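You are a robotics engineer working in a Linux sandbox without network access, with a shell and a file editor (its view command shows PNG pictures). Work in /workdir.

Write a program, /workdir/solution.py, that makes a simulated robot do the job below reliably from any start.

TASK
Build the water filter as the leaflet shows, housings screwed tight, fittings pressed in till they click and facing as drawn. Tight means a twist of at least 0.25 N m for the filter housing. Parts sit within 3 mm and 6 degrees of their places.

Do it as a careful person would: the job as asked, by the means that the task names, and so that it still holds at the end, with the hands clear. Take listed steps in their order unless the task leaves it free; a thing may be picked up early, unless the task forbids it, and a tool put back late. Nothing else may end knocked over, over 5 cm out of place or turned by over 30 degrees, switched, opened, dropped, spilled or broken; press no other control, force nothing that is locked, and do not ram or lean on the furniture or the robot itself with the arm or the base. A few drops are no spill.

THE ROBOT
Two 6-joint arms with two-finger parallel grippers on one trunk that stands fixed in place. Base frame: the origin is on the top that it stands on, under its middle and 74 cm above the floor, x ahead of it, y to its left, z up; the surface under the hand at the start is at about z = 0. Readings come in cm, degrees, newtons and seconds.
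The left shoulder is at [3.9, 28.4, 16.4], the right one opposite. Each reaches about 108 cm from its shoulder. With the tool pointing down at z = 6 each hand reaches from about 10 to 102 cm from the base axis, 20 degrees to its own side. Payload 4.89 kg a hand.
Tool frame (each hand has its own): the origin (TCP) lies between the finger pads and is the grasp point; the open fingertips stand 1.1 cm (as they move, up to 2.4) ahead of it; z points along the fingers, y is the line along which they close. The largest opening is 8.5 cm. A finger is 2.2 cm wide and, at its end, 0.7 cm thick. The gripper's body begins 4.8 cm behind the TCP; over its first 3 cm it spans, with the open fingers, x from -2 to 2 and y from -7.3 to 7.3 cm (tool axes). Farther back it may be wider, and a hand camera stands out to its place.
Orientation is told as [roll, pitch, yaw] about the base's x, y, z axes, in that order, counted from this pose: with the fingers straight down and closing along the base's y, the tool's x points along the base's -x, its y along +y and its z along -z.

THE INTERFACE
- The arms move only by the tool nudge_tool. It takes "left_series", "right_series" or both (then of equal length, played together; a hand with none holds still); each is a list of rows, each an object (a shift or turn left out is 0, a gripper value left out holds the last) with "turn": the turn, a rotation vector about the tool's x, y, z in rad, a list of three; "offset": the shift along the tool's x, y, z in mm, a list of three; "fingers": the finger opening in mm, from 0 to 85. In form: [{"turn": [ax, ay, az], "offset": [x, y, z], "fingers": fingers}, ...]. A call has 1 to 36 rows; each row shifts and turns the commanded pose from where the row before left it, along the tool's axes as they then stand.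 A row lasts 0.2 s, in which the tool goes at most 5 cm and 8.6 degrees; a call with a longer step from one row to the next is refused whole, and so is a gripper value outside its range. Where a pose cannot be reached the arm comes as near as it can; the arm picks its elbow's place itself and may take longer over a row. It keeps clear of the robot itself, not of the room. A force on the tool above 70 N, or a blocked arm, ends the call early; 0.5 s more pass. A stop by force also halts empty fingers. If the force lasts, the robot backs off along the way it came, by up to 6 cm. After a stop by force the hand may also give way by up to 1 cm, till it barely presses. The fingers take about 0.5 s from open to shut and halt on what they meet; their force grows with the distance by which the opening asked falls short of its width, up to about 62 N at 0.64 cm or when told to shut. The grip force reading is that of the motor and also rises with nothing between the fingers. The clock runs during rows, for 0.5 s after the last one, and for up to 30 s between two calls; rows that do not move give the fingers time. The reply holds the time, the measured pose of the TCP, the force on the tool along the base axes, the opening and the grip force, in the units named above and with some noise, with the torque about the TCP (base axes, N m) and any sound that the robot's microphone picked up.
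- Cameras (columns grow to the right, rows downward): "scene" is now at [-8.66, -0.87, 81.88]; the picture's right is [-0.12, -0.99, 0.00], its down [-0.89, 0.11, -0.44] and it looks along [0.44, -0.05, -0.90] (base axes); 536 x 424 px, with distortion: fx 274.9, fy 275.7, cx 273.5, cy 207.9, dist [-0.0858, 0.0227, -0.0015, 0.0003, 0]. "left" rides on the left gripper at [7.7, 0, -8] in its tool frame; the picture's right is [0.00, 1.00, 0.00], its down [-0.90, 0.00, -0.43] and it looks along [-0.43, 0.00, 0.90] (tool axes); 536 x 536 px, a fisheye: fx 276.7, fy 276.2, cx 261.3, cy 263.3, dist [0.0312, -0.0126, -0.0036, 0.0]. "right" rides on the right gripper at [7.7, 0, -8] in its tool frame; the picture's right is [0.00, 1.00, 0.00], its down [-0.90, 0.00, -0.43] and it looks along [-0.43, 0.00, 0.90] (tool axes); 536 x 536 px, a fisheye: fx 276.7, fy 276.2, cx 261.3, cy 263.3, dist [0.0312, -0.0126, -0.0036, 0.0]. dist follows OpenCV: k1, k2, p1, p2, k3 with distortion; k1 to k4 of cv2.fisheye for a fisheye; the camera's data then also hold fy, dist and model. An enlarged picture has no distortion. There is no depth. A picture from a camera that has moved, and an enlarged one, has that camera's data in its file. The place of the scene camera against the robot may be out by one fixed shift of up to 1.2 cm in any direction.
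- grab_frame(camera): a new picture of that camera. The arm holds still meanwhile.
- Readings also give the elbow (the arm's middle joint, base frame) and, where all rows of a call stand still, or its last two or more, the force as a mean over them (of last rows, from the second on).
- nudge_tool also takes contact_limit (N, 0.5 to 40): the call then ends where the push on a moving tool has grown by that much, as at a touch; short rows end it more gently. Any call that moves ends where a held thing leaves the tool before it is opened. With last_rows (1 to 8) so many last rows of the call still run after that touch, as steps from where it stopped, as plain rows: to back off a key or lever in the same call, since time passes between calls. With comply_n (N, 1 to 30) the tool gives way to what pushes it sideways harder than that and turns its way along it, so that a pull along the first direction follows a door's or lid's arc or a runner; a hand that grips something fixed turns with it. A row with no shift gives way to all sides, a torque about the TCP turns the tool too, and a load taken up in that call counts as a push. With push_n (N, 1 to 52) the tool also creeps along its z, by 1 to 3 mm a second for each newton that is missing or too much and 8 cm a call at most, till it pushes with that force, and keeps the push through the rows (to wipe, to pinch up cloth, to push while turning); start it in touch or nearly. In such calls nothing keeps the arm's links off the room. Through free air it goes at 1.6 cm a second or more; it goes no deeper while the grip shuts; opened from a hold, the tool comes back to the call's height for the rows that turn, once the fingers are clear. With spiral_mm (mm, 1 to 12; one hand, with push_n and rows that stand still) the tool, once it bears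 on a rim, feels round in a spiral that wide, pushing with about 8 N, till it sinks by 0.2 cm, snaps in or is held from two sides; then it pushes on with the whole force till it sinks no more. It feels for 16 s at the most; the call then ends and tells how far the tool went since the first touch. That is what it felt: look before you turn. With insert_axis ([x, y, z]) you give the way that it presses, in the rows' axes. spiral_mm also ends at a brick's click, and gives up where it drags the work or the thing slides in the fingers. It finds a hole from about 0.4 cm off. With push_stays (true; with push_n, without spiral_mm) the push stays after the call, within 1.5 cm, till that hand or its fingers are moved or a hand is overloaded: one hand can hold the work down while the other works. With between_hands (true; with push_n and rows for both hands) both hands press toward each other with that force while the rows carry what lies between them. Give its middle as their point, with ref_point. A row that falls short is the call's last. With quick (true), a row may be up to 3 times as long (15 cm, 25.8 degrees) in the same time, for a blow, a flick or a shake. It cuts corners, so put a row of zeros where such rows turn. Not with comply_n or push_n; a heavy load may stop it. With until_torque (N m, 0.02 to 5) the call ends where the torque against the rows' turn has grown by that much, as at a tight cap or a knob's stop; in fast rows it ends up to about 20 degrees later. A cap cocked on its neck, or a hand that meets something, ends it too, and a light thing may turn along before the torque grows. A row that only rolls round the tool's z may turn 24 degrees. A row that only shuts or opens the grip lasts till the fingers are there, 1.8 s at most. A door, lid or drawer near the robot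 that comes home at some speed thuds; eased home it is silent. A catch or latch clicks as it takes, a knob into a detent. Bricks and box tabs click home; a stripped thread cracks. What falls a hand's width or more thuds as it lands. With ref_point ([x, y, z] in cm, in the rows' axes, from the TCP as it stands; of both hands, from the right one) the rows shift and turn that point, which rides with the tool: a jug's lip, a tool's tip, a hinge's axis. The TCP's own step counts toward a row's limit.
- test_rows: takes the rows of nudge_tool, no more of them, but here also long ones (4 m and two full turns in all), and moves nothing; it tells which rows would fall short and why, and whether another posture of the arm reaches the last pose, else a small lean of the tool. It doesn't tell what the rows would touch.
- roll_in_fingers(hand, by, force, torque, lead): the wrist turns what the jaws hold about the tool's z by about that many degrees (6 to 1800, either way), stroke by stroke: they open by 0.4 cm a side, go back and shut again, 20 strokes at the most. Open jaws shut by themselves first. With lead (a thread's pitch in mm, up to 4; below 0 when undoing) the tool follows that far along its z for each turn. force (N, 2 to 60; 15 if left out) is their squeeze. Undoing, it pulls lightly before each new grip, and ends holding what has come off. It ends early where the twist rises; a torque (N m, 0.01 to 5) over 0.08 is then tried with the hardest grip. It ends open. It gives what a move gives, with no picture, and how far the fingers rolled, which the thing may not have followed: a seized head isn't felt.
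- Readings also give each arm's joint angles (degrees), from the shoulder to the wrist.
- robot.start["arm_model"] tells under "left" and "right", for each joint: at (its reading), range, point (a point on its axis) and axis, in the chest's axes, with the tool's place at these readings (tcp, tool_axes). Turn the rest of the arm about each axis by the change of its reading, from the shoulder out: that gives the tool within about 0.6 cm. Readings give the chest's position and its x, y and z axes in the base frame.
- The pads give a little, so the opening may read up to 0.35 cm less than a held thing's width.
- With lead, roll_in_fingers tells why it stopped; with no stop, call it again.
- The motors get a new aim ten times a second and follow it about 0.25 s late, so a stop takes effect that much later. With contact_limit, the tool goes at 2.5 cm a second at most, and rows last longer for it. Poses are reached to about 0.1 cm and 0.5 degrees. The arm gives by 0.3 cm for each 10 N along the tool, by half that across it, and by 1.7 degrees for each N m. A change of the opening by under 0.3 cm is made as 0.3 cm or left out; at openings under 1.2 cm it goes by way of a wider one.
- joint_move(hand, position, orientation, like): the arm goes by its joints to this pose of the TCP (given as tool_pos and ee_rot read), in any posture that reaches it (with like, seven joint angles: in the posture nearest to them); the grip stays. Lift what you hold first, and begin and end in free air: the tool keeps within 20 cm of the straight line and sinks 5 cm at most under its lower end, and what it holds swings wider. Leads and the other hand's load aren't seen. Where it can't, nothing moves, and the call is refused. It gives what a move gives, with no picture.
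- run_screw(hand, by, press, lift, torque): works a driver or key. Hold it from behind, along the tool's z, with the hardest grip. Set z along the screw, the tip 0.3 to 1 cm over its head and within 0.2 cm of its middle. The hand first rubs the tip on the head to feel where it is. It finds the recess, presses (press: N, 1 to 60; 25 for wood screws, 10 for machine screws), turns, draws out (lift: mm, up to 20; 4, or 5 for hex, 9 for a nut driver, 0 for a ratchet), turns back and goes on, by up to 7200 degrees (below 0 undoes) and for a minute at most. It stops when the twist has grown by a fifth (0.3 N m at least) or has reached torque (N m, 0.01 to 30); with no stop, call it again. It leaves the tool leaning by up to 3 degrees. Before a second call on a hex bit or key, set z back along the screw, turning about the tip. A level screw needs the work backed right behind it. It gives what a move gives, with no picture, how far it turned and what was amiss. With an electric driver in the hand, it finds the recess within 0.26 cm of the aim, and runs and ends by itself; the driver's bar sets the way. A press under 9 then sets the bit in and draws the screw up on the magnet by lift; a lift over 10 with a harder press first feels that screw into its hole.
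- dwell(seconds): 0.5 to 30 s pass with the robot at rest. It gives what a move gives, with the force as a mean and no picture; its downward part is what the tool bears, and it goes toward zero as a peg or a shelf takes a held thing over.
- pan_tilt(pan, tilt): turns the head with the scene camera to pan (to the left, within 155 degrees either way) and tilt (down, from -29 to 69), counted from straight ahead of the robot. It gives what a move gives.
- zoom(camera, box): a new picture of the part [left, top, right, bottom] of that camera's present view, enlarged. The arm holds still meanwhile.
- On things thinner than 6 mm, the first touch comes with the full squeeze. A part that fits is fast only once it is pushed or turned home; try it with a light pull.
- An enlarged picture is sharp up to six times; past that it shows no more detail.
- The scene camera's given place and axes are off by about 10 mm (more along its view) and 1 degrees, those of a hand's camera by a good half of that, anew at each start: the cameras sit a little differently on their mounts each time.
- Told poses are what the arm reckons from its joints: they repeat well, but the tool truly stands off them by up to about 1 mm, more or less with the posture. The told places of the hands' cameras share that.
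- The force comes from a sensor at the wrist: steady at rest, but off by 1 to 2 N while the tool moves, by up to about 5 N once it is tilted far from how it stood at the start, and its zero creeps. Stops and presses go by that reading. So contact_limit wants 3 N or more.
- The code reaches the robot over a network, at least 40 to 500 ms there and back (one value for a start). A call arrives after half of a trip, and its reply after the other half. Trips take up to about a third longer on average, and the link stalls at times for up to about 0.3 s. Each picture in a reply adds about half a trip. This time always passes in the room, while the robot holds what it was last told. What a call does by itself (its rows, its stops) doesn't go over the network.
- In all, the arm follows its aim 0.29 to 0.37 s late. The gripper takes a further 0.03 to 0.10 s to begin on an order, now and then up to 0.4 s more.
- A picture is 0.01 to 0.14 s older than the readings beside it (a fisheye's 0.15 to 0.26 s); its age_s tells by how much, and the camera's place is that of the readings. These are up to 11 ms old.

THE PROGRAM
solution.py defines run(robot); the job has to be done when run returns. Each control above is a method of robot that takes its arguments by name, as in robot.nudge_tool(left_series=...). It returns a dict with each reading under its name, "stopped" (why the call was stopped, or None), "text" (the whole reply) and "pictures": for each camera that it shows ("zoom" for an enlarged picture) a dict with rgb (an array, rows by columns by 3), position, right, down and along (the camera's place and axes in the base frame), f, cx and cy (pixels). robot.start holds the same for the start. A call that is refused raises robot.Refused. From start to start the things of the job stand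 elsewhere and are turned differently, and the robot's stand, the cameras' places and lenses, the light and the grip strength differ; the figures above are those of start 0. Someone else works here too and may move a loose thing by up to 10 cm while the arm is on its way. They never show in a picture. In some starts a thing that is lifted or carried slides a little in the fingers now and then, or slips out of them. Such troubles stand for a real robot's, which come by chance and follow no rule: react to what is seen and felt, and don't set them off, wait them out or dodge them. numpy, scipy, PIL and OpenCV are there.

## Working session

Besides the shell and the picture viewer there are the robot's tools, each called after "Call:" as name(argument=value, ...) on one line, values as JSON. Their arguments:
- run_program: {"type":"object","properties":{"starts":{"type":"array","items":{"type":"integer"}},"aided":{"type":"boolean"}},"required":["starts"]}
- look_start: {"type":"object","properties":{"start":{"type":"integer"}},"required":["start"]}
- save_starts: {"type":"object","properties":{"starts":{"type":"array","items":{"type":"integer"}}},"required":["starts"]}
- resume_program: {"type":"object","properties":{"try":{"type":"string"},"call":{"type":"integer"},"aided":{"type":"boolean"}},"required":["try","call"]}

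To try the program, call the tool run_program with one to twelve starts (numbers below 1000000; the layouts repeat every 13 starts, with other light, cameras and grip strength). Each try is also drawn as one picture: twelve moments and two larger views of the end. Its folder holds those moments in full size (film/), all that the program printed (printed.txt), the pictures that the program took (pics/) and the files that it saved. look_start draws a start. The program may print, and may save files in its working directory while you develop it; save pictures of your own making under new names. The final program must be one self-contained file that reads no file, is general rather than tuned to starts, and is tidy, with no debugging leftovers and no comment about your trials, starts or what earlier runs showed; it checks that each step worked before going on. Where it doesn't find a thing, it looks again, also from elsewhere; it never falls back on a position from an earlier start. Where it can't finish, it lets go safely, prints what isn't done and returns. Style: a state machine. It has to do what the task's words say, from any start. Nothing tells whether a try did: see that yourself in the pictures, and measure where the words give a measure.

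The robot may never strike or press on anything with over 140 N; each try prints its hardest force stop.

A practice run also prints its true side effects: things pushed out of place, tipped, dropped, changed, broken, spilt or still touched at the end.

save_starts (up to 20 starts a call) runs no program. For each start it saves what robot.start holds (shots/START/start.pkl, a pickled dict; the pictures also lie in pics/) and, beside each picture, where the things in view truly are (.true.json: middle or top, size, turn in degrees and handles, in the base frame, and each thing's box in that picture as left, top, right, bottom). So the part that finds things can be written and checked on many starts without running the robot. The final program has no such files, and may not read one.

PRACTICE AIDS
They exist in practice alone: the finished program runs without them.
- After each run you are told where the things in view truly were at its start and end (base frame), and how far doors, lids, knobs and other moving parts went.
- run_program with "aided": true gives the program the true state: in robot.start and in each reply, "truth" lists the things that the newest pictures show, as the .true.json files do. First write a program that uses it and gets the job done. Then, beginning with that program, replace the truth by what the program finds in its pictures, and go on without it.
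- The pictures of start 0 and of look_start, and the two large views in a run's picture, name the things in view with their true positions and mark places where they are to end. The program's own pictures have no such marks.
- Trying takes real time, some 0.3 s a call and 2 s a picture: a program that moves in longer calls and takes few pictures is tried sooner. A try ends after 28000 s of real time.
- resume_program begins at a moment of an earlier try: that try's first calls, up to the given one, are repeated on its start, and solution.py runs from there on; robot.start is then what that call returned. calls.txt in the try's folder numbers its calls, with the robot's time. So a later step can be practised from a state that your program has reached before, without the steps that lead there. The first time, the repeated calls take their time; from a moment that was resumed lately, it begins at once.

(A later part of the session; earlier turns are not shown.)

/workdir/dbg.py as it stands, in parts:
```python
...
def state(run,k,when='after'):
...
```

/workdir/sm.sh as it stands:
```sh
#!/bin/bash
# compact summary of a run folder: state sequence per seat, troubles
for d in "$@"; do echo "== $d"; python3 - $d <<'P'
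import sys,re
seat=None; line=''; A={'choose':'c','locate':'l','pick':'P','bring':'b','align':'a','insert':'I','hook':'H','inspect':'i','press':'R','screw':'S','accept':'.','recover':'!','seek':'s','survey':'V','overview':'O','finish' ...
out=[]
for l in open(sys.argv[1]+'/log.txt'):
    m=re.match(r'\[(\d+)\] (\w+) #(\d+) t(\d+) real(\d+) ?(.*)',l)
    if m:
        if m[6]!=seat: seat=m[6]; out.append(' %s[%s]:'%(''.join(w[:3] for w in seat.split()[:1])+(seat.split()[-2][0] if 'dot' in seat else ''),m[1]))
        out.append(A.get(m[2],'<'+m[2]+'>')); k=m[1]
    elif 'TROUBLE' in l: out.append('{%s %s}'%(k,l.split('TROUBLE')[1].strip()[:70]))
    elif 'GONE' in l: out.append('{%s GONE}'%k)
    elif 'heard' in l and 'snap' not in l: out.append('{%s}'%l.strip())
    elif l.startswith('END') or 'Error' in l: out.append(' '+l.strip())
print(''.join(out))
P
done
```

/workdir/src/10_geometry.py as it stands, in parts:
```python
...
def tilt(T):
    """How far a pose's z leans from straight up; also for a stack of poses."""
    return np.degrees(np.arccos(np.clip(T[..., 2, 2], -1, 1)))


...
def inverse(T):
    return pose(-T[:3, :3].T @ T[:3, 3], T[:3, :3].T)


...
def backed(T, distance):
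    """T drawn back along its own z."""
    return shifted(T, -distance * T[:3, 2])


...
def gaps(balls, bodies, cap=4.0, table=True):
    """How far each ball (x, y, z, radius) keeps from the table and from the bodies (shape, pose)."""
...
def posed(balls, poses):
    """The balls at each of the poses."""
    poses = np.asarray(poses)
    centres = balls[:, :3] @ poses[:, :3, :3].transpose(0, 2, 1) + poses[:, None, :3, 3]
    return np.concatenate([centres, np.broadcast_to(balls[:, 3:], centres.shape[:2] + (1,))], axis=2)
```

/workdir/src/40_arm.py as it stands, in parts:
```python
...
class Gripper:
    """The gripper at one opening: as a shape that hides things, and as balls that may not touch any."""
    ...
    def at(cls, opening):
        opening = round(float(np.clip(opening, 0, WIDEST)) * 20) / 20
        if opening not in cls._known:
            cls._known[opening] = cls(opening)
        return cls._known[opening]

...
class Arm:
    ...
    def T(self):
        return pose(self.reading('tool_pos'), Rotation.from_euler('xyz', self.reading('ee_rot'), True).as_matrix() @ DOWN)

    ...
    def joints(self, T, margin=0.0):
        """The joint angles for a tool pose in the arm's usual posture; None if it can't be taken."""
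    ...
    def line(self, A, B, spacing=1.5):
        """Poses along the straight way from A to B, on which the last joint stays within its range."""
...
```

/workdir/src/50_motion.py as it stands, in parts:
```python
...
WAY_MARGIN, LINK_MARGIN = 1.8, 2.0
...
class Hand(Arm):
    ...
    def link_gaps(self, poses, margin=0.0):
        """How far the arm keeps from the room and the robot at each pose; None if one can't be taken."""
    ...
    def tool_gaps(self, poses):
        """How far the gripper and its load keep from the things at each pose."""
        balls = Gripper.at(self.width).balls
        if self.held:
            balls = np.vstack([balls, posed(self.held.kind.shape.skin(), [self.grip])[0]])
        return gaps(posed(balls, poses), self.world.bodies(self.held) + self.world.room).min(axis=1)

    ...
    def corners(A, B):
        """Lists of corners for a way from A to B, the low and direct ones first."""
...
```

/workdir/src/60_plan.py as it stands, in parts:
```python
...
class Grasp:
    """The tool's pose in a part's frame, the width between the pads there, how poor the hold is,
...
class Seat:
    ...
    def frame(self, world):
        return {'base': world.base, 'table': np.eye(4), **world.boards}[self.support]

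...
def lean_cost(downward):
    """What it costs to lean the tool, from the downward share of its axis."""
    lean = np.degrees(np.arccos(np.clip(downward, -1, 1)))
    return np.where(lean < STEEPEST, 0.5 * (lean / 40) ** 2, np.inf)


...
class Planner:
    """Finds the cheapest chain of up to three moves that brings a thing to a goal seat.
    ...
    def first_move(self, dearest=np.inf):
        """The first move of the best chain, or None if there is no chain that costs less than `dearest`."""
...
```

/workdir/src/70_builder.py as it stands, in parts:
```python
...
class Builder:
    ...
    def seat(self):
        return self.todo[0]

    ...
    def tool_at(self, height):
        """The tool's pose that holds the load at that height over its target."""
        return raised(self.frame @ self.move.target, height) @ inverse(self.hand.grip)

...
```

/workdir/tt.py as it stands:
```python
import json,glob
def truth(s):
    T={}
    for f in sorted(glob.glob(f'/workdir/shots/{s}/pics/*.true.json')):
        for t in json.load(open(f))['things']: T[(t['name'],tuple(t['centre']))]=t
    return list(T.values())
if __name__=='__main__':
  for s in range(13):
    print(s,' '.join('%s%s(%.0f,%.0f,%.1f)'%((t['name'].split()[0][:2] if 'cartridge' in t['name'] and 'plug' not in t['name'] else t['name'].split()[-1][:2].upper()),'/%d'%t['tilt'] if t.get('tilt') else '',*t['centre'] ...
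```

View /workdir/v/a.png

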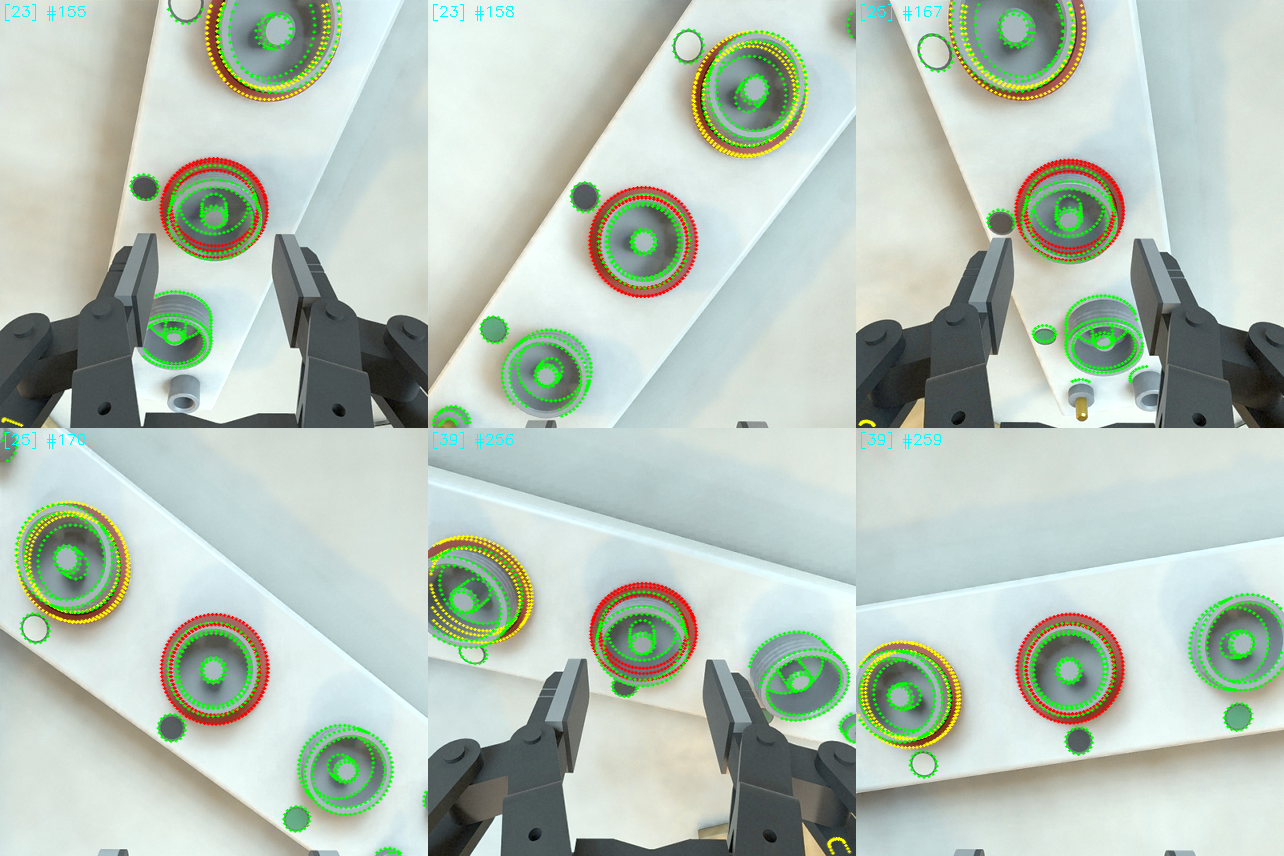

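```bash
cd /workdir && for s in 0 2 3 4; do awk '/^\[/{seat=$6" "$7} /release/{h=$NF} /seen/{if (seat !~ /gasket|knob/) print seat, "h="h, $0}' runs/028_start$s/log.txt | sed 's/  */ /g' | sed 's/\[[^]]*\] t/t/' | cut -c1-150; done; ./sm.sh runs/028_start3 runs/028_start4; sed -n '/^\[75\]/,/^\[85\]/p' runs/028_start4/log.txt | cut -c1-190
```

```text
white cartridge h=0.20 seen 0.84 t0.4 y160 off [-0.04 0.02 0.1 ] | true [36.5, -5.9, 7.5] t0 y165.0 err [-0.02 0.05 0.04]
black cartridge h=0.17 seen 0.66 t1.0 y160 off [-0.09 -0.1 0.08] | true [28.4, -3.0, 7.5] t0 y-167.0 err [ 0.1 -0.05 0.03]
green cartridge h=0.18 seen 0.66 t1.3 y160 off [0.15 0.06 0.12] | true [20.5, -0.2, 7.5] t0 y97.0 err [0.14 0.15 0.06]
plug at h=0.09 seen 0.88 t1.0 y160 off [0.08 0.05 0.04] | true [36.5, -5.9, 12.1] t1 y-26.0 err [ 0.11 0.11 -0.01]
plug at h=-0.12 seen 0.70 t2.8 y160 off [-0.02 0.05 0.1 ] | true [28.4, -3.0, 12.1] t0 y-135.0 err [0.1 0.15 0.04]
plug at h=0.10 seen 0.83 t0.3 y160 off [ 0.01 -0.02 0.1 ] | true [20.5, -0.2, 12.1] t0 y10.0 err [0.05 0.1 0.05]
housing at h=0.89 seen 0.67 t0.1 y160 off [-0.06 -0.02 0.91] | true [36.4, -5.9, 9.6] t0 y-95.0 err [-0.02 -0.12 -0.02]
housing at h=1.00 seen 0.75 t0.8 y160 off [0.05 0.01 0.87] | true [28.3, -3.1, 9.6] t0 y-95.0 err [ 0. -0.12 -0.05]
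housing at h=0.85 seen 0.79 t0.4 y160 off [0.03 0. 0.85] | true [20.2, -0.1, 9.6] t0 y70.0 err [ 0.02 -0.16 -0.07]
white cartridge h=0.14 seen 0.78 t0.8 y-36 off [ 0.03 -0.08 -0.01] | true [21.3, 3.7, 7.5] t0 y-44.0 err [ 0.01 -0.09 -0.07]
black cartridge h=0.10 seen 0.63 t1.0 y-36 off [-0.06 -0.06 0.02] | true [28.1, -1.3, 7.5] t0 y-177.0 err [ 0.04 -0.1 -0.03]
green cartridge h=1.34 seen 0.71 t0.1 y-36 off [0.05 0.03 0.11] | true [35.0, -6.3, 7.5] t180 y-21.0 err [ 0.03 -0.15 0.05]
plug at h=-0.24 seen 0.85 t0.8 y-36 off [ 0.1 -0.01 0.01] | true [21.3, 3.7, 12.1] t0 y-66.0 err [ 0.07 -0.1 -0.04]
plug at h=0.04 seen 0.68 t0.5 y-36 off [-0.03 0.07 0.25] | true [28.1, -1.3, 12.2] t1 y-171.0 err [ 0.04 -0.04 0.1 ]
plug at h=0.64 seen 0.65 t1.2 y-36 off [0.03 0.08 0.08] | true [28.1, -1.3, 12.1] t0 y-165.0 err [-0.02 0.18 0.02]
plug at h=-0.28 seen 0.78 t0.4 y-36 off [-0.04 -0. 0.04] | true [34.9, -6.4, 12.1] t0 y8.0 err [ 0.09 -0.04 -0.01]
housing at h=1.14 seen 0.76 t0.1 y-36 off [ 0.03 -0.04 0.84] | true [21.2, 3.7, 9.6] t0 y3.0 err [ 0.06 0.12 -0.08]
housing at h=0.76 seen 0.75 t0.3 y-36 off [-0.01 0.01 0.86] | true [28.1, -1.3, 9.6] t0 y38.0 err [-0.08 0.11 -0.06]
housing at h=0.98 seen 0.78 t0.5 y-36 off [-0. -0.07 0.96] | true [34.9, -6.3, 9.6] t0 y24.0 err [-0.05 -0.03 0.04]
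white cartridge h=0.09 seen 0.82 t0.5 y-147 off [0.01 0.05 0.13] | true [32.5, 2.5, 7.5] t0 y49.0 err [ 0.04 -0.01 0.08]
black cartridge h=0.16 seen 0.71 t2.2 y-146 off [-0.23 0.07 0.13] | true [25.4, -2.2, 7.5] t0 y8.0 err [-0.1 0.02 0.08]
green cartridge h=0.14 seen 0.71 t0.2 y-146 off [ 0.04 -0.02 0.08] | true [18.3, -6.9, 7.5] t180 y48.0 err [ 0.07 -0.09 0.02]
plug at h=0.01 seen 0.86 t0.8 y-146 off [ 0.13 -0. 0.08] | true [32.6, 2.5, 12.1] t0 y-90.0 err [-0.03 -0.07 0.03]
plug at h=0.08 seen 0.68 t0.8 y-146 off [0.01 0. 0.28] | true [25.4, -2.2, 12.2] t2 y20.0 err [ 0.02 -0.03 0.13]
plug at h=-0.41 seen 0.06 t1.2 y-146 off [ 0.08 0.21 -0.07] | true [25.3, -2.1, 5.8] t0 y-166.0 err [0.2 0.03 6.17]
plug at h=-0.28 seen 0.09 t4.4 y-146 off [-0.3 0.05 0.72] | true [25.4, -2.0, 5.8] t0 y-166.0 err [-0.33 -0.12 6.96]
white cartridge h=0.09 seen 0.74 t0.4 y-11 off [ 0.05 -0.02 0.06] | true [17.3, -5.9, 7.5] t0 y108.0 err [ 0.02 -0.01 0.02]
black cartridge h=0.20 seen 0.70 t0.2 y-11 off [ 0.03 -0.06 0.03] | true [25.6, -7.5, 7.5] t180 y-86.0 err [ 0.07 -0.11 -0.01]
green cartridge h=0.12 seen 0.62 t0.8 y-11 off [-0.09 0.06 0. ] | true [34.0, -9.1, 7.5] t0 y-39.0 err [-0.04 -0.07 -0.04]
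plug at h=-0.24 seen 0.85 t1.6 y-11 off [ 0.12 -0.1 -0.01] | true [17.3, -5.9, 12.1] t0 y10.0 err [ 0.08 -0.05 -0.05]
plug at h=-0.07 seen 0.66 t1.3 y-11 off [-0.02 -0.03 0.14] | true [25.6, -7.5, 12.2] t3 y-13.0 err [ 0.03 -0.02 0. ]
== runs/028_start3
 gasw[0]:OVsclPbaHiRi. gasb[13]:clPbaHiRi. gasg[23]:clPb{heard thud #163}{26 the move ended early: stopped in row 9 (left hand): the held thing lef}!ssclP{32 the part has slipped out}!ssclPbaHiRiRi. whiw[48]:clPbaIi. blab[56]:clPbaIi. greg[64]:clP{66 there is no clear way}!clPbaIi. pluw[76]:clPbaIi. plub[84]:clPbaIiPbaIclPbaIilssclsssssclsssssssssssssssclP{131 the hand met something on its way to the part}!clPbaIilsssssssssssssssclP{158 there is no way to take the part}!clP{162 there is no way to take the part}!clP{166 there is no way to take the part} END todo 10 troubles 7 t1590 real2111
== runs/028_start4
 gasw[0]:OVsclPbaHiRi. gasb[13]:clPbaHiRi. gasg[23]:clPbaHiRi. whiw[33]:clPbaIi. blab[41]:clPbaIi. greg[49]:clPbaIi. pluw[57]:clPbaIi. plub[65]:clPbaIi. plug[73]:clP{75 the part is no longer where it was}!clssclP{83 there is no way to take the part}!clP{87 there is no way to take the part}!clP{91 there is no way to take the part}!clP{95 there is no way to take the part}!clP{99 there is no way to take the part}!clP{103 there is no way to take the part} END todo 9 troubles 7 t770 real1176
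[75] pick #370 t625 real1014 plug at the green dot
      first_move plug n2 1.13 left w1.58 gcost0.07 lean8 open3.2 -> plug at the green dot lean0 
      fit in pick moved [ 0.02 -0.02  0.  ] [0. 0. 0.] agree 0.20 vis 1.00 0.08 | true [44.1, 23.0, 2.2] t180 y126.0 err [-7.49  3.57  0.  ]
  !!! TROUBLE the part is no longer where it was
[76] recover #375 t635 real1022 plug at the green dot
[77] choose #378 t640 real1025 plug at the green dot
[78] locate #378 t640 real1025 plug at the green dot
      detect ['plug'] any=(False,) 
      detect ['plug'] any=(True,) 
[79] seek #384 t645 real1032 plug at the green dot
      detect ['plug'] any=(False,)
          plug 0.85 [44.18 22.96  3.27] t178.9 y180 | true [44.1, 23.0, 2.2] t180 y126.0 err [ 0.08 -0.02 -0.08] (2.8s)
      detect [] any=(True,) 
[80] seek #393 t656 real1045 plug at the green dot
[81] choose #393 t656 real1045 plug at the green dot
[82] locate #393 t656 real1045 plug at the green dot
      detect ['plug'] any=(False,)
          plug 0.82 [44.2  22.94  3.31] t176.3 y-124 | true [44.1, 23.0, 2.2] t180 y126.0 err [ 0.11  0.01 -0.04] (2.9s)
[83] pick #402 t668 real1060 plug at the green dot
      first_move plug n24 None 
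      first_move plug n24 None 
  !!! TROUBLE there is no way to take the part
[84] recover #402 t668 real1063 plug at the green dot
[85] choose #405 t679 real1070 plug at the green dot
```

```bash
cd /workdir && export OMP_NUM_THREADS=1 && S=.8 C=3 python3 dbg.py 028_start4 82 && cat > t20.py <<'E'
from dbg import *
b,V=state('028_start4',83,'before'); th=b.thing
p=Planner(b.hands,th,b.seat); print(p.first_move())
bodies=b.world.bodies(th)
for (h,s),v in p.worked.items():
    hand,g=p.holds[h]; P=p.stops[0][1]@g.G
    ok=np.isfinite(lean_cost(-P[:,2,2]))
    free=gaps(posed(Gripper.at(g.width+.7).balls,P[ok]),bodies,1.5).min(axis=1)
    print(hand.side,s,g.width,round(180-tilt(g.G)),v,round(p.table[h,s],2),free.max().round(2))
E
python3 t20.py; cat t12.py; python3 tt.py | head -60
```

```text
None
left 0 2.98 105 (None, None) inf -3.4
left 0 2.98 105 (None, None) inf 0.18
left 0 2.98 105 (None, None) inf -3.48
left 0 2.98 105 (None, None) inf 0.1
left 0 2.98 105 (None, None) inf -2.88
left 0 2.98 105 (None, None) inf -0.34
left 0 2.98 105 (None, None) inf -3.92
left 0 2.98 105 (None, None) inf 0.7
left 0 2.98 105 (None, None) inf -2.96
left 0 2.98 105 (None, None) inf -0.42
left 0 2.98 105 (None, None) inf -4.0
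left 0 2.98 105 (None, None) inf 0.63
right 0 2.98 105 (None, None) inf -3.4
right 0 2.98 105 (None, None) inf 0.18
right 0 2.98 105 (None, None) inf -3.48
right 0 2.98 105 (None, None) inf 0.1
right 0 2.98 105 (None, None) inf -2.88
right 0 2.98 105 (None, None) inf -0.34
right 0 2.98 105 (None, None) inf -3.92
right 0 2.98 105 (None, None) inf 0.7
right 0 2.98 105 (None, None) inf -2.96
right 0 2.98 105 (None, None) inf -0.42
right 0 2.98 105 (None, None) inf -4.0
right 0 2.98 105 (None, None) inf 0.63
# offline: simulate the whole assembly with the planner
from pv import *
def show_move(m): 
    P=m.source@m.grasp.G; Q=m.seat.frame(m.hand.world)@m.target@m.grasp.G
    return '%s c%.1f %d/%d z%.1f w%.1f>%s'%(m.hand.side[0],m.cost,180-tilt(P),180-tilt(Q),m.grasp.G[2,3],m.grasp.width,m.seat.name if m.seat.support!='base' else '')
for s in [int(a) for a in sys.argv[1:]]:
    st,V,w,H=ready(s); w.things=things(s); hands=list(H.values())
    for h in H.values(): park(h)
    print('==',s,s%13,flush=True)
    for seat in assembly():
        t0=time.time(); line=''; worst=0; n=0
        for attempt in range(4):
            free=w.loose(seat.kind)
            if not free: line+=' none'; break
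            best=None
            for t in free:
                pl=Planner(hands,t,seat); m=pl.first_move(best[0].cost if best else 9); n+=len(pl.worked)
                if m: best=m,t
            if not best:
                t=free[0]; m=Planner(hands,t,seat,askew_grasps(w,t)).first_move(); best=m and (m,t); line+=' ASKEW'
            if not best: line+=' STUCK'; worst=9; t.T=w.base@seat.T; t.seat=seat; break
            m,t=best; worst=max(worst,m.cost); line+=' [%d] '%tilt(t.T)+show_move(m); t.T=m.seat.frame(w)@m.target
            if m.seat is seat: t.seat=seat; break
        if worst>2.9 or time.time()-t0>8: print('  %-8s %.0fs n%d%s'%(seat.kind.name[:8],time.time()-t0,n,line),flush=True)
0 BA(28,-3,2.5)y160 wh(44,31,5.3) PL/56(50,39,1.4) bl(35,31,5.3) PL(37,25,2.2) gr(40,37,5.3) PL(39,18,2.2) CO(29,-43,2.3) HO(45,-27,6.0) HO(45,-36,6.0) HO/90(46,-45,3.7) EL/90(36,-22,1.4) GA/90(31,-28,1.9)
1 BA(32,-1,2.5)y-142 wh(44,28,5.3) PL(37,36,2.4) bl(45,23,5.3) PL/41(51,32,1.2) gr(42,38,5.3) PL(37,21,2.4) CO(29,-43,2.3) HO/90(44,-27,3.7) HO/90(41,-36,3.7) HO/104(49,-45,3.6) EL/123(48,-34,1.9) GA/90(31,-38,1.9)
2 BA(28,-1,2.5)y-36 wh(49,25,5.3) PL(43,36,2.2) bl(42,18,5.3) PL(43,25,2.2) gr/90(37,45,1.6) PL(48,36,2.2) CO(29,-43,2.3) HO/90(47,-25,3.7) HO/90(47,-36,3.7) HO/90(49,-45,3.7) EL(29,-28,3.5) GA/90(30,-37,1.9)
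3 BA(25,-2,2.5)y-146 wh(47,28,5.3) PL(40,33,2.2) bl(44,21,5.3) PL(37,27,2.4) gr/90(46,45,1.7) PL/10(37,21,2.2) CO(30,-41,2.3) HO/90(46,-24,3.7) HO(46,-34,6.0) HO/90(47,-46,3.7) EL/90(32,-27,1.9) GA(30,-33,4.4)
4 BA(26,-8,2.5)y-11 wh(47,26,5.3) PL/9(36,27,2.2) bl/90(42,47,1.6) PL(45,21,2.2) gr(41,34,5.3) PL(42,28,2.2) CO(29,-43,2.3) HO/90(43,-19,2.7) HO/80(50,-35,3.5) HO/90(48,-43,3.7) EL/90(31,-26,1.9) GA/90(36,-47,1.9)
5 BA(32,-6,2.5)y-160 wh(46,25,5.3) PL(37,35,2.4) bl(46,16,5.3) PL(44,37,2.2) gr(49,37,5.3) PL(38,20,2.4) CO(30,-42,2.3) HO(46,-27,6.0) HO/90(48,-35,3.7) HO/90(44,-46,3.7) EL/90(32,-28,1.9) GA/90(33,-35,1.9)
6 BA(25,-6,2.5)y161 wh(39,28,5.3) PL(34,40,2.2) bl(38,21,5.3) PL(33,29,2.4) gr(34,34,5.3) PL(32,24,2.2) CO(24,-43,2.3) HO/90(33,-45,3.7) HO/90(38,-27,3.7) HO/90(43,-43,3.7) EL/90(40,-34,1.9) GA/90(27,-27,1.9)
7 BA(26,-0,2.5)y-179 wh(44,17,5.3) PL(39,30,2.2) bl(46,23,5.3) PL/7(50,40,1.2) gr(47,30,5.3) PL/122(36,14,1.2) HO/90(46,-26,3.7) HO(45,-36,6.0) HO/90(48,-44,3.7) EL/90(29,-28,1.9) GA/90(40,-38,1.9) SP/1(37,-32,9.6)
8 BA(31,5,2.5)y19 wh(49,48,5.3) PL/10(37,48,2.2) bl/90(47,21,1.7) PL/10(37,37,2.2) gr(43,43,5.3) PL(43,35,2.2) CO(29,-33,2.3) HO/90(48,-3,2.7) HO(44,-25,6.0) HO/90(47,-36,3.7) EL/90(31,-17,1.9) GA/90(29,-23,1.9)
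9 BA(26,-3,2.5)y-39 wh(48,28,5.3) PL(39,31,2.2) bl(43,20,5.3) PL(37,26,2.2) gr(44,40,5.3) PL/7(50,34,1.2) CO(29,-43,2.3) HO/90(44,-25,3.7) HO/90(48,-33,3.7) HO/90(48,-44,3.7) EL/90(34,-23,1.4) GA/90(41,-44,1.9)
10 BA(32,-2,2.5)y-20 wh(45,25,5.3) PL(40,37,2.2) bl/90(42,7,1.7) PL/8(50,28,1.2) gr(38,20,5.3) PL/7(50,36,1.2) CO(32,-47,2.3) HO/90(44,-29,3.7) HO(48,-39,6.0) HO/100(54,-49,3.4) EL/90(35,-33,1.9) GA/90(33,-28,1.9)
11 BA(24,-3,2.5)y22 wh(41,36,5.3) PL(36,37,2.2) bl(41,27,5.3) PL/41(40,20,1.2) gr(34,24,5.3) PL/8(38,46,1.2) CO(24,-38,2.3) HO(40,-22,6.0) HO(40,-30,6.0) HO/90(36,-40,3.7) EL(24,-23,3.5) GA(24,-30,4.4)
12 BA(29,6,2.5)y-32 wh(47,41,5.3) PL(36,41,2.2) bl(40,27,5.3) PL(42,48,2.2) gr(47,28,5.3) PL(42,42,2.2) CO(30,-35,2.3) HO(45,-19,6.0) HO/90(49,-29,3.7) HO/90(42,-37,3.7) EL/90(34,-12,0.9) GA/90(33,-20,1.9)
```

View /workdir/v/a.png

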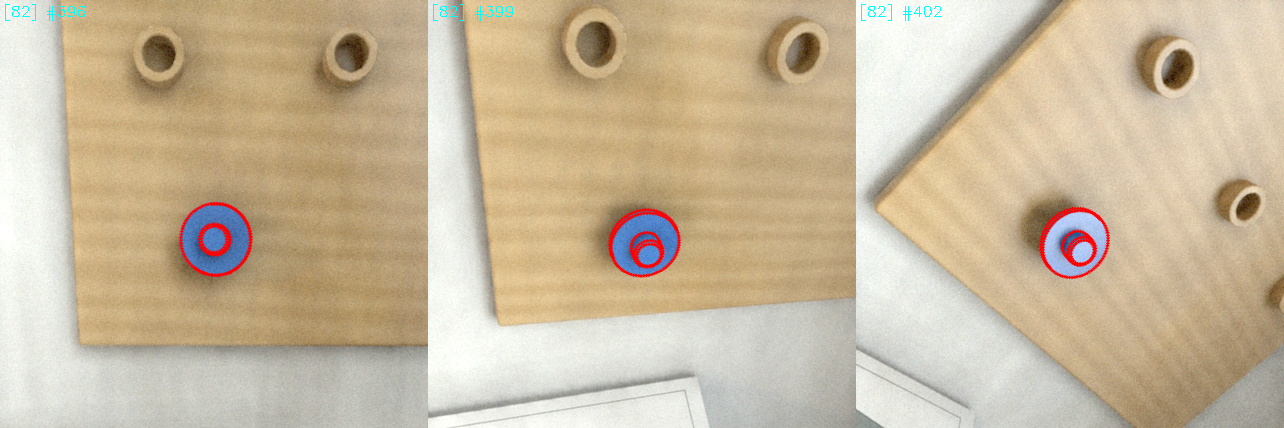

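```bash
cd /workdir && export OMP_NUM_THREADS=1 && sed -n '/^\[139\]/,/^\[160\]/p' runs/028_start2/log.txt | cut -c1-230;  sed -n '/^\[112\]/,/^\[117\]/p' runs/028_start0/log.txt | cut -c1-230; sed -n '/^\[66\]/,/^\[68\]/p' runs/028_start3/detail.txt | cut -c1-260
```

```text
[139] choose #808 t1226 real1809 gauge
[140] locate #808 t1226 real1809 gauge
      detect ['gauge'] any=(False,)
          gauge 0.82 [ 27.27 -36.63   1.7 ] t87.7 y174 | true [30.3, -37.1, 1.9] t90 y82.0 err [-0.02  0.02 -0.08] (3.8s)
[141] pick #817 t1239 real1825 gauge
      first_move gauge n480 4.60 right w3.78 gcost0.50 lean50 open5.4 -> holder lean38 
      fit in pick moved [0.1  0.03 0.  ] [-0.   0.   0.7] agree 0.86 vis 0.96 0.67 | true [30.3, -37.1, 1.9] t90 y82.0 err [ 0.08  0.05 -0.08]
      measure_grip 0.55 d[0.13 0.05 0.18] r[ 0.4  1.5 -0.4] w3.82 at [ 27.27 -36.55   4.96] t89.5 y171 | true [30.2, -37.1, 5.1] t90 y85.0 err [ 0.09  0.14 -0.11] 
[142] bring #828 t1258 real1843 gauge
      first_move gauge n27 2.93 right w3.78 gcost0.00 lean50 open3.8 -> holder lean40 
  !!! TROUBLE there is no clear way to carry the part
[143] recover #828 t1258 real1845 gauge
      measure_grip 0.55 d[0.17 0.08 0.2 ] r[ 0.4  1.9 -0.4] w3.82 at [ 27.19 -36.5    8.11] t89.9 y152 | true [30.2, -37.1, 8.3] t90 y85.0 err [ 0.01  0.19 -0.19] 
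[144] bring #831 t1264 real1852 gauge
      first_move gauge n27 2.94 right w3.78 gcost0.00 lean50 open3.8 -> holder lean40 
  !!! TROUBLE there is no clear way to carry the part
[145] recover #831 t1264 real1855 gauge
[146] choose #836 t1284 real1882 gauge
[147] locate #836 t1284 real1882 gauge
      detect ['gauge'] any=(False,)
          gauge 0.76 [ 27.22 -36.83   1.82] t88.4 y-64 | true [30.2, -37.1, 1.9] t90 y85.0 err [ 0.05 -0.01  0.01] (3.9s)
[148] pick #845 t1295 real1896 gauge
      first_move gauge n610 4.83 right w3.78 gcost0.52 lean3 open5.4 -> table lean0 (2.5s)
      fit in pick moved [-0.1   0.02 -0.  ] [ 0. -0.  0.] agree 0.79 vis 0.98 0.70 | true [30.2, -37.1, 1.9] t90 y85.0 err [-0.05  0.01  0.01]
      measure_grip 0.78 d[-0.14  0.01  0.13] r[ 0.   0.2 -0.3] w3.82 at [ 26.98 -36.77   4.91] t88.1 y-60 | true [30.2, -37.1, 5.1] t90 y85.0 err [-0.18  0.05 -0.09] 
[149] bring #857 t1317 real1914 gauge
      first_move gauge n202 4.13 right w3.78 gcost0.00 lean3 open3.8 -> table lean0 
      measure_grip 0.78 d[-0.09  0.01  0.23] r[ 0.   0.3 -0.4] w3.82 at [40.51  3.4   2.25] t90.0 y159 | true [42.1, 6.1, 2.4] t92 y150.0 err [-0.07 -0.06 -0.15] 
[150] align #861 t1328 real1927 gauge
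[151] insert #862 t1329 real1928 gauge
      release at [40.53  3.39  0.89] t90.0 y159 height 0.04 
[152] choose #865 t1334 real1931 gauge
[153] locate #865 t1334 real1931 gauge
      detect ['gauge'] any=(False,)
          gauge 0.75 [40.66  3.44  1.02] t91.5 y-142 | true [42.1, 6.1, 0.9] t90 y149.0 err [ 0.11 -0.04  0.04] (4.1s)
[154] pick #876 t1346 real1946 gauge
      first_move gauge n90 3.13 left w3.78 gcost0.52 lean46 open5.4 -> gauge lean45 
      fit in pick moved [-0.09 -0.2   0.  ] [ 0.1 -0.  -0. ] agree 0.84 vis 1.00 0.68 | true [42.1, 6.1, 0.9] t90 y149.0 err [ 0.02 -0.24  0.05]
      measure_grip 0.61 d[-0.02  0.01 -0.07] r[0.1 0.2 0. ] w3.82 at [40.58  3.26  4.22] t91.3 y-146 | true [42.2, 6.0, 4.0] t90 y149.0 err [-0.06 -0.12  0.16] 
[155] bring #886 t1364 real1960 gauge
      first_move gauge n2 1.91 left w3.78 gcost0.00 lean47 open3.8 -> gauge lean45 
      measure_grip 0.69 d[ 0.13 -0.01  0.  ] r[-0.   1.7  0.1] w3.82 at [17.85  9.02 15.33] t1.8 y-127 | true [17.9, 9.1, 18.4] t2 y-38.0 err [ 0.02 -0.01 -0.02] 
      follow_base True 0.73 [28.09 -1.38 -0.  ] t0.0 y-36 | true [28.0, -1.3] y-36.0 
[156] align #890 t1372 real1971 gauge
      measure_grip 0.67 d[ 0.14 -0.01 -0.04] r[-0.1  1.9  0.1] w3.82 at [18.06  8.97  5.01] t0.2 y-126 | true [18.0, 9.0, 8.1] t0 y-37.0 err [ 0.06 -0.02 -0.05] 
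      fit in align moved [0.   0.02 0.  ] [ 0.   0.  -0.1] agree 0.76 vis 0.26 
[157] insert #894 t1380 real1980 gauge
      heard snap #897
      release at [17.83  8.75  3.35] t4.6 y-127 height -0.05 
[158] accept #899 t1400 real2040 gauge
[159] choose #899 t1400 real2040 elbow
[160] locate #899 t1400 real2040 elbow
[112] pick #620 t1190 real1830 gauge
      first_move gauge n782 5.16 right w6.09 gcost0.61 lean1 open7.7 -> table lean0 (3.2s)
      fit in pick moved [-0.01  0.09  0.  ] [-0.  -0.   0.2] agree 0.88 vis 0.79 0.79 | true [31.1, -27.9, 1.9] t90 y57.0 err [ 0.04 -0.01 -0.08]
      measure_grip 0.79 d[-0.02  0.04  0.07] r[ 0.2 -0.5 -0.4] w6.04 at [ 28.59 -26.28   5.02] t90.5 y-173 | true [31.1, -27.9, 5.1] t90 y57.0 err [ 0.04 -0.05 -0.1 ] 
[113] bring #631 t1254 real1908 gauge
      first_move gauge n187 4.17 right w6.09 gcost0.00 lean0 open6.1 -> table lean1 
  !!! TROUBLE there is no clear way to carry the part
[114] recover #631 t1254 real1911 gauge
      measure_grip 0.81 d[-0.03  0.04  0.08] r[ 0.1 -0.7 -0.4] w6.04 at [ 28.6  -26.29   8.21] t90.4 y-153 | true [31.1, -27.9, 8.3] t90 y57.0 err [ 0.05 -0.06 -0.11] 
[115] bring #634 t1262 real1920 gauge
      first_move gauge n187 4.17 right w6.09 gcost0.00 lean0 open6.1 -> table lean1 
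      measure_grip 0.78 d[-0.03  0.02  0.11] r[ 0.2  1.7 -0.3] w6.04 at [41.98  2.93  2.37] t89.7 y173 | true [42.0, 6.0, 2.5] t89 y-180.0 err [-0.03 -0.02 -0.11] 
[116] align #638 t1275 real1941 gauge
[117] insert #642 t1281 real1947 gauge
[66] pick #342 t540 real924 green cartridge at the green dot
      first_move green cartridge n2 2.43 left w3.30 gcost0.00 lean44 open4.9 -> green cartridge at the green dot lean45 
   #343 nudge l n1  f49.0 -> [41.92, 32.82, 12.48] [-29.1, 32.5, -149.3] w4.92 g0 F[-0.3, 2.0, 0.8] M[-0.31, 0.0, -0.09]  
  !!! TROUBLE there is no clear way
[67] recover #343 t544 real977 green cartridge at the green dot
   #344 nudge l n3  f -> [41.92, 32.82, 12.48] [-29.1, 32.5, -149.3] w4.92 g0 F[-0.2, 1.6, 0.6] M[-0.25, 0.01, -0.07]  
   #345 nudge l n1  f56.2 -> [41.92, 32.82, 12.48] [-29.1, 32.5, -149.3] w5.62 g0 F[-0.2, 1.7, 0.8] M[-0.28, 0.03, -0.07]  
   #346 nudge l n6  f -> [41.26, 30.14, 15.33] [-29.1, 32.5, -149.3] w5.62 g0 F[-0.3, 1.3, 1.0] M[-0.26, 0.01, -0.08]  
[68] choose #346 t579 real997 green cartridge at the green dot
```

```bash
cd /workdir && export OMP_NUM_THREADS=1 && cat > t21.py <<'E'
from dbg import *
import time
def why(h,A,B):
    ends,le=h.tool_gaps([A,B]),h.link_gaps([A,B],-11); print('A',A[:3,3],A[:3,2],h.joints(A),'\nB',B[:3,3],B[:3,2],h.joints(B),'\nends',ends,le)
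    for via in list(h.corners(A,B))[:14]:
        stops=[A]+via+[B]; s=''
        for a,c in zip(stops,stops[1:]):
            P=h.line(a,c)
            if P is None: s+=' | noline'; continue
            places,free=np.array(P)[:,:3,3],h.tool_gaps(P)
            need=np.minimum(np.minimum(*(gap-0.15+0.15*np.linalg.norm(places-T[:3,3],axis=1) for gap,T in zip(ends,(A,B)))),WAY_MARGIN)
            L=h.link_gaps(P); k=(free-need).argmin()
            s+=' | n%d free %.2f@%d need %.2f links %s'%(len(P),free[k],k,need[k],None if L is None else L.min().round(1))
        print([round(v[2,3]) for v in via],s)
for run,k in (('028_start2',141),('028_start0',112)):
    b,V=state(run,k); h=b.hand; th=b.thing; h.held=th; h.grip=inverse(h.T)@th.T; h.held_width=h.width
    m=Planner(b.hands,th,b.seat,in_hand=(h,Grasp(inverse(h.grip),h.width,0,3))).first_move(); b.move=m; b.frame=m.seat.frame(b.world)
    why(h,h.T,b.tool_at(m.seat.shaft+1.5))
b,V=state('028_start3',65); h=b.hand; th=b.thing; m=Planner(b.hands,th,b.seat).first_move(9)
why(h,h.T,backed(m.source@m.grasp.G,m.grasp.approach))
E
python3 t21.py
```

```text
A [ 32.91 -37.41   6.92] [-0.758  0.109 -0.643] [-14.744  12.453 122.692  85.324  95.035  -4.152] 
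B [ 30.299 -37.06    9.816] [-0.323  0.548 -0.772] [ -38.378  -12.339  138.872   88.951   76.77  -162.616] 
ends [0.889 0.681] [4. 4.]
[]  | n64 free -0.59@16 need 0.90 links 4.0
[10]  | n2 free -0.04@1 need 0.93 links 4.0 | n64 free -0.74@9 need 0.86 links 4.0
[12, 12]  | n4 free -0.34@3 need 1.08 links 4.0 | n64 free -1.02@3 need 1.06 links 4.0 | n2 free 0.70@0 need 0.72 links 4.0
[15, 15]  | n6 free -0.56@5 need 1.38 links 4.0 | n64 free -0.67@1 need 1.37 links 4.0 | n4 free 0.80@1 need 0.91 links 4.0
[18, 18]  | n8 free -0.72@5 need 1.42 links 4.0 | n64 free 1.16@0 need 1.79 links 4.0 | n6 free 0.82@3 need 0.93 links 4.0
[22, 22]  | n10 free -0.76@5 need 1.52 links 4.0 | n64 free 4.00@0 need 1.80 links 4.0 | n9 free 0.82@6 need 0.93 links 4.0
[26, 26]  | n13 free -0.91@4 need 1.30 links 4.0 | n64 free 4.00@0 need 1.80 links 4.0 | n11 free 0.85@8 need 0.97 links 4.0
[31, 31]  | n16 free -0.77@5 need 1.52 links 4.0 | n64 free 4.00@0 need 1.80 links 4.0 | n15 free 0.84@12 need 0.95 links 4.0
[37, 37]  | n20 free -0.77@5 need 1.52 links 4.0 | n64 free 4.00@0 need 1.80 links 4.0 | n19 free 0.84@16 need 0.96 links 4.0
[24, 24, 24, 24]  | n12 free -1.02@4 need 1.28 links 4.0 | n1 free 4.00@0 need 1.80 links 4.0 | n63 free 4.00@0 need 1.80 links 4.0 | n2 free 4.00@0 need 1.80 links 4.0 | n10 free 0.84@7 need 0.96 links 4.0
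[24, 24, 24, 24]  | n12 free -1.02@4 need 1.28 links 4.0 | n5 free 4.00@0 need 1.80 links 4.0 | n61 free 2.55@53 need 1.80 links 4.0 | n7 free 1.75@1 need 1.80 links 4.0 | n10 free 0.84@7 need 0.96 links 4.0
[24, 24, 24, 24]  | n12 free -1.02@4 need 1.28 links 4.0 | n11 free 4.00@0 need 1.80 links 3.2 | n60 free 4.00@0 need 1.80 links 3.4 | n12 free 1.75@6 need 1.80 links 4.0 | n10 free 0.84@7 need 0.96 links 4.0
[34, 34, 34, 34]  | n19 free -1.01@4 need 1.28 links 4.0 | n1 free 4.00@0 need 1.80 links 4.0 | n63 free 4.00@0 need 1.80 links 4.0 | n2 free 4.00@0 need 1.80 links 4.0 | n17 free 0.84@14 need 0.96 links 4.0
[34, 34, 34, 34]  | n19 free -1.01@4 need 1.28 links 4.0 | n5 free 4.00@0 need 1.80 links 4.0 | n61 free 4.00@0 need 1.80 links 4.0 | n7 free 4.00@0 need 1.80 links 4.0 | n17 free 0.84@14 need 0.96 links 4.0
A [ 30.81 -28.39   6.65] [-0.003  0.004 -1.   ] [  0.224 -20.634 150.814 129.987  89.75  123.927] 
B [42.564  5.953  3.999] [-0.009  0.004 -1.   ] [ 39.613  27.262 104.152 131.142  89.493  40.039] 
ends [1.003 1.5  ] [4. 4.]
[]  | n34 free -3.02@23 need 1.80 links 4.0
[7]  | n34 free -3.02@23 need 1.80 links 4.0 | n2 free 1.50@1 need 1.35 links 4.0
[9, 9]  | n2 free -0.91@1 need 1.23 links 4.0 | n34 free -2.32@19 need 1.80 links 4.0 | n4 free 1.50@3 need 1.35 links 4.0
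[12, 12]  | n4 free -0.72@3 need 1.60 links 4.0 | n34 free -2.33@19 need 1.80 links 4.0 | n6 free 1.50@5 need 1.35 links 4.0
[15, 15]  | n6 free -0.62@3 need 1.65 links 4.0 | n34 free -1.04@17 need 1.80 links 4.0 | n8 free 1.50@7 need 1.35 links 4.0
[19, 19]  | n8 free -0.71@3 need 1.75 links 4.0 | n34 free 1.29@0 need 1.80 links 4.0 | n10 free 1.50@9 need 1.35 links 4.0
[23, 23]  | n11 free -0.65@4 need 1.80 links 4.0 | n34 free 3.91@0 need 1.80 links 4.0 | n13 free 1.50@12 need 1.35 links 4.0
[28, 28]  | n15 free -0.60@4 need 1.80 links 4.0 | n34 free 4.00@0 need 1.80 links 4.0 | n16 free 1.50@15 need 1.35 links 4.0
[34, 34]  | n19 free -0.63@4 need 1.80 links 4.0 | n34 free 4.00@0 need 1.80 links 4.0 | n20 free 1.50@19 need 1.35 links 4.0
[24, 24, 24, 24]  | n12 free -0.65@4 need 1.80 links 4.0 | n1 free 4.00@0 need 1.80 links 4.0 | n31 free 4.00@0 need 1.80 links 4.0 | n8 free 4.00@0 need 1.80 links 4.0 | n14 free 1.50@13 need 1.35 links 4.0
[24, 24, 24, 24]  | n12 free -0.65@4 need 1.80 links 4.0 | n7 free 3.76@2 need 1.80 links 4.0 | n33 free 4.00@0 need 1.80 links 4.0 | n2 free 4.00@0 need 1.80 links 4.0 | n14 free 1.50@13 need 1.35 links 4.0
[24, 24, 24, 24]  | n12 free -0.65@4 need 1.80 links 4.0 | n12 free 3.78@2 need 1.80 links 4.0 | n35 free 4.00@0 need 1.80 links 4.0 | n4 free 4.00@0 need 1.80 links 4.0 | n14 free 1.50@13 need 1.35 links 4.0
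[34, 34, 34, 34]  | n19 free -0.65@4 need 1.80 links 4.0 | n1 free 4.00@0 need 1.80 links 4.0 | n31 free 4.00@0 need 1.80 links 4.0 | n8 free 4.00@0 need 1.80 links 4.0 | n21 free 1.50@20 need 1.35 links 4.0
[34, 34, 34, 34]  | n19 free -0.65@4 need 1.80 links 4.0 | n7 free 4.00@0 need 1.80 links 4.0 | n33 free 4.00@0 need 1.80 links 4.0 | n2 free 4.00@0 need 1.80 links 4.0 | n21 free 1.50@20 need 1.35 links 4.0
A [41.91 32.82 12.48] [ 0.155  0.658 -0.737] [  18.839    1.136  133.826  129.913  132.285 -119.878] 
B [46.315 38.173  5.502] [-0.008  0.698 -0.716] [  9.991  16.245 130.037 136.131 133.314 104.626] 
ends [4.    1.521] [4. 4.]
[]  | n90 free 1.52@89 need 1.37 links 1.1
[9]  | n90 free 3.52@89 need 1.80 links 1.1 | n3 free 1.52@2 need 1.37 links 4.0
[12]  | n90 free 4.00@0 need 1.80 links 1.1 | n5 free 1.52@4 need 1.37 links 4.0
[15, 15]  | n2 free 4.00@0 need 1.80 links 4.0 | n90 free 4.00@0 need 1.80 links 1.1 | n7 free 1.52@6 need 1.37 links 4.0
[17, 17]  | n4 free 4.00@0 need 1.80 links 4.0 | n90 free 4.00@0 need 1.80 links 1.1 | n8 free 1.52@7 need 1.37 links 4.0
[20, 20]  | n6 free 4.00@0 need 1.80 links 4.0 | n90 free 4.00@0 need 1.80 links 1.1 | n10 free 1.52@9 need 1.37 links 4.0
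[24, 24]  | n9 free 4.00@0 need 1.80 links 4.0 | n90 free 4.00@0 need 1.80 links 1.1 | n13 free 1.52@12 need 1.37 links 4.0
[28, 28]  | n11 free 4.00@0 need 1.80 links 4.0 | n90 free 4.00@0 need 1.80 links 1.1 | n16 free 1.52@15 need 1.37 links 4.0
[33, 33]  | n15 free 4.00@0 need 1.80 links 4.0 | n90 free 4.00@0 need 1.80 links 1.1 | n19 free 1.52@18 need 1.37 links 4.0
[39, 39]  | n19 free 4.00@0 need 1.80 links 4.0 | n90 free 4.00@0 need 1.80 links 1.1 | n23 free 1.52@22 need 1.37 links 4.0
[24, 24, 24, 24]  | n8 free 4.00@0 need 1.80 links 4.0 | n7 free 4.00@0 need 1.80 links 0.5 | n90 free 4.00@0 need 1.80 links 0.5 | n10 free 4.00@0 need 1.80 links 3.5 | n13 free 1.52@12 need 1.37 links 4.0
[24, 24, 24, 24]  | n8 free 4.00@0 need 1.80 links 4.0 | n2 free 4.00@0 need 1.80 links 4.0 | n91 free 4.00@0 need 1.80 links 1.2 | n5 free 4.00@0 need 1.80 links 4.0 | n13 free 1.52@12 need 1.37 links 4.0
[24, 24, 24, 24]  | n8 free 4.00@0 need 1.80 links 4.0 | n5 free 4.00@0 need 1.80 links 4.0 | n91 free 4.00@0 need 1.80 links 1.1 | n2 free 4.00@0 need 1.80 links 4.0 | n13 free 1.52@12 need 1.37 links 4.0
[34, 34, 34, 34]  | n15 free 4.00@0 need 1.80 links 4.0 | n7 free 4.00@0 need 1.80 links -0.7 | n90 free 4.00@0 need 1.80 links -0.6 | n10 free 4.00@0 need 1.80 links 2.6 | n19 free 1.52@18 need 1.37 links 4.0
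```

```bash
cd /workdir && for s in 0 2 3 4; do awk '/^\[/{seat=$6; st=$2; if ($7=="cartridge") seat="cart"} /measure_grip/{if (seat ~ /plug|cart|housing/) print seat, st, $0}' runs/028_start$s/log.txt | sed 's/  */ /g; s/measure_grip//; s/ at \[[^]]*\]//; s/ y-*[0-9.]*//g; s/| true \[[^]]*\]/|/' | awk '{k=$1; if ($2=="pick") printf "\n%s:", substr(k,1,4); $1=""; $2=""; last=$0; printf "%s", (match($0,/d\[/) ? " " substr($0,3,index($0,"w")-3) : ""); e=index($0,"err"); tail=substr($0,index($0,"w")); } /./{if (0) print tail}' | sed 's/\[ /[/g; s/ \]/]/g; s/0\.\([0-9]\)/.\1/g' | grep -E "^plug|^cart" | cut -c1-200; done
```

```text
cart: .85 d[-.05 .07 -.08] r[.2 -.1 .1]  .85 d[0. .09 -.12] r[.1 -.7 .1]  .86 d[.01 .13 -.14] r[.1 -.7 .1] 
cart: .83 d[-.06 -.02 -.12] r[0. -.8 .2]  .77 d[-.04 -.03 -.12] r[.1 -1.1 .2]  .78 d[-.04 -.02 -.13] r[.1 -1.2 .2] 
cart: .82 d[0. .14 -.04] r[-.3 .1 0.]  .84 d[.03 .13 -.12] r[-.3 -.4 0.]  .75 d[.02 .11 -.15] r[-.3 -.5 0.] 
plug: .65 d[.01 .01 .02] r[0. .1 -.2]  .68 d[.01 .01 .01] r[0. .3 -.2]  .71 d[.02 .01 .02] r[.1 .4 -.2] 
plug: .65 d[-.06 .01 -.01] r[-.3 -.3 -.2]  .58 d[-.07 .01 -.02] r[-.3 -.3 -.2]  .56 d[-.09 .01 -.06] r[-.2 -.2 -.2] 
plug: .82 d[0. .09 .04] r[.2 0. -.1]  .85 d[-.05 .07 .08] r[.2 -.1 -.1]  .73 d[-.06 .09 .12] r[.3 .3 -.1] 
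cart: .82 d[.1 -.01 .09] r[.1 .2 -.2]  .88 d[.13 -.06 .1] r[.3 .4 -.2]  .90 d[.12 -.06 .07] r[.4 .4 -.2] 
cart: .75 d[0. 0. -.02] r[0. -.1 -.2]  .68 d[-.01 -.03 -.02] r[.1 -.2 -.2]  .71 d[-.01 -.04 -.01] r[.1 -.1 -.2] 
cart: .88 d[.02 .11 .02] r[-.4 .2 -.1]  .89 d[-.03 .12 .1] r[-.4 .3 -.1]  .79 d[.32 .12 .05] r[-.3 3.1 -.2]  .77 d[.28 .12 .12] r[-.4 2.6 -.1] 
plug: .45 d[.04 .08 0.] r[-0. .1 .2]  .82 d[0. .09 .07] r[-0. -1. .2]  .84 d[-.05 .14 .12] r[.1 -1.9 .2] 
plug: .50 d[-.01 .02 .06] r[0. -1. .3]  .73 d[-.11 .04 .04] r[0. -1.5 .3]  .72 d[-.1 .04 .12] r[0. -1.9 .3] 
plug: .68 d[.01 .01 .04] r[-.2 .3 .3]  .68 d[.02 .03 .06] r[-.1 .7 .3]  .70 d[.48 .07 -.39] r[-0. .8 .3]  .67 d[.49 .09 -.37] r[.1 -.3 .3]  .78 d[.2 .13 -.53] r[.1 -11.8 .3] 
plug: .68 d[.01 .01 .04] r[0. -1.4 -.1]  .79 d[-.04 -0. .1] r[0. -2.1 -.1]  .75 d[-.09 -.01 .14] r[-0. -2.3 -.1] 
cart: .86 d[.15 .01 -.12] r[.3 .4 0.]  .83 d[.14 0. -.16] r[.4 .6 0.]  .84 d[.15 -.02 -.15] r[.5 .6 0.] 
cart: .90 d[.07 -.04 -.14] r[.2 -.2 .1]  .83 d[.08 .01 -.13] r[.1 -.3 .1]  .77 d[.1 -.02 -.11] r[.1 -.3 .1] 
cart: .94 d[-.04 .08 .17] r[-.1 .8 -0.]  .90 d[.03 .05 .25] r[-0. 1.5 -.1]  .77 d[.02 .07 .27] r[-0. 1.2 -.1] 
plug: .53 d[-.01 .08 .03] r[.1 .3 -.3]  .65 d[-0. .08 .05] r[.1 .3 -.3]  .76 d[-.04 .1 .08] r[.1 -.4 -.3] 
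plug: .55 d[-.1 .04 .07] r[.3 -.8 -.2]  .83 d[-.15 .05 .14] r[.3 -1.7 -.2]  .74 d[-.18 .04 .2] r[.3 -2. -.2] 
plug: .73 d[.41 0. -.47] r[.2 -.2 0.]  .52 d[-.51 -.02 .34] r[.2 -12.1 .1] 
plug: .62 d[-.02 .02 -.03] r[.2 -.1 -0.]  .86 d[-.07 .03 .05] r[.2 -1.1 -0.]  .88 d[-.13 .03 .12] r[.3 -2. -0.] 
plug: .62 d[-0. -.01 -.03] r[-.2 .2 -.1]  .80 d[-0. -.07 .05] r[-.3 .3 -.1]  .84 d[-.05 -.11 .09] r[-.3 -.5 -.1] 
cart: .80 d[.05 .09 -.07] r[-.3 -.3 -0.]  .75 d[.07 .11 -.08] r[-.2 .4 -0.]  .79 d[.1 .1 -.08] r[-.3 .4 -0.] 
cart: .83 d[.07 -0. -.07] r[-.2 .3 -.2]  .85 d[.14 .01 -.03] r[-.3 .4 -.3]  .71 d[.16 0. -.03] r[-.3 .6 -.3] 
cart: .85 d[.03 .01 -.1] r[-.1 -.5 -.1]  .85 d[.01 .01 -.11] r[-.1 -.6 -.1]  .73 d[.06 -.02 -.1] r[-0. -.4 -.1] 
plug: .73 d[-.04 -.03 .01] r[-0. -.4 -.1]  .61 d[-.08 -.04 .06] r[-0. -1.1 -.1]  .62 d[-.09 -.02 .1] r[-0. -1.2 -.1] 
plug: .85 d[-.1 .04 .08] r[-.1 -1.3 .3]  .73 d[-.12 .07 .15] r[-0. -1.5 .3]  .69 d[-.15 .08 .2] r[-0. -1.9 .3] 
```

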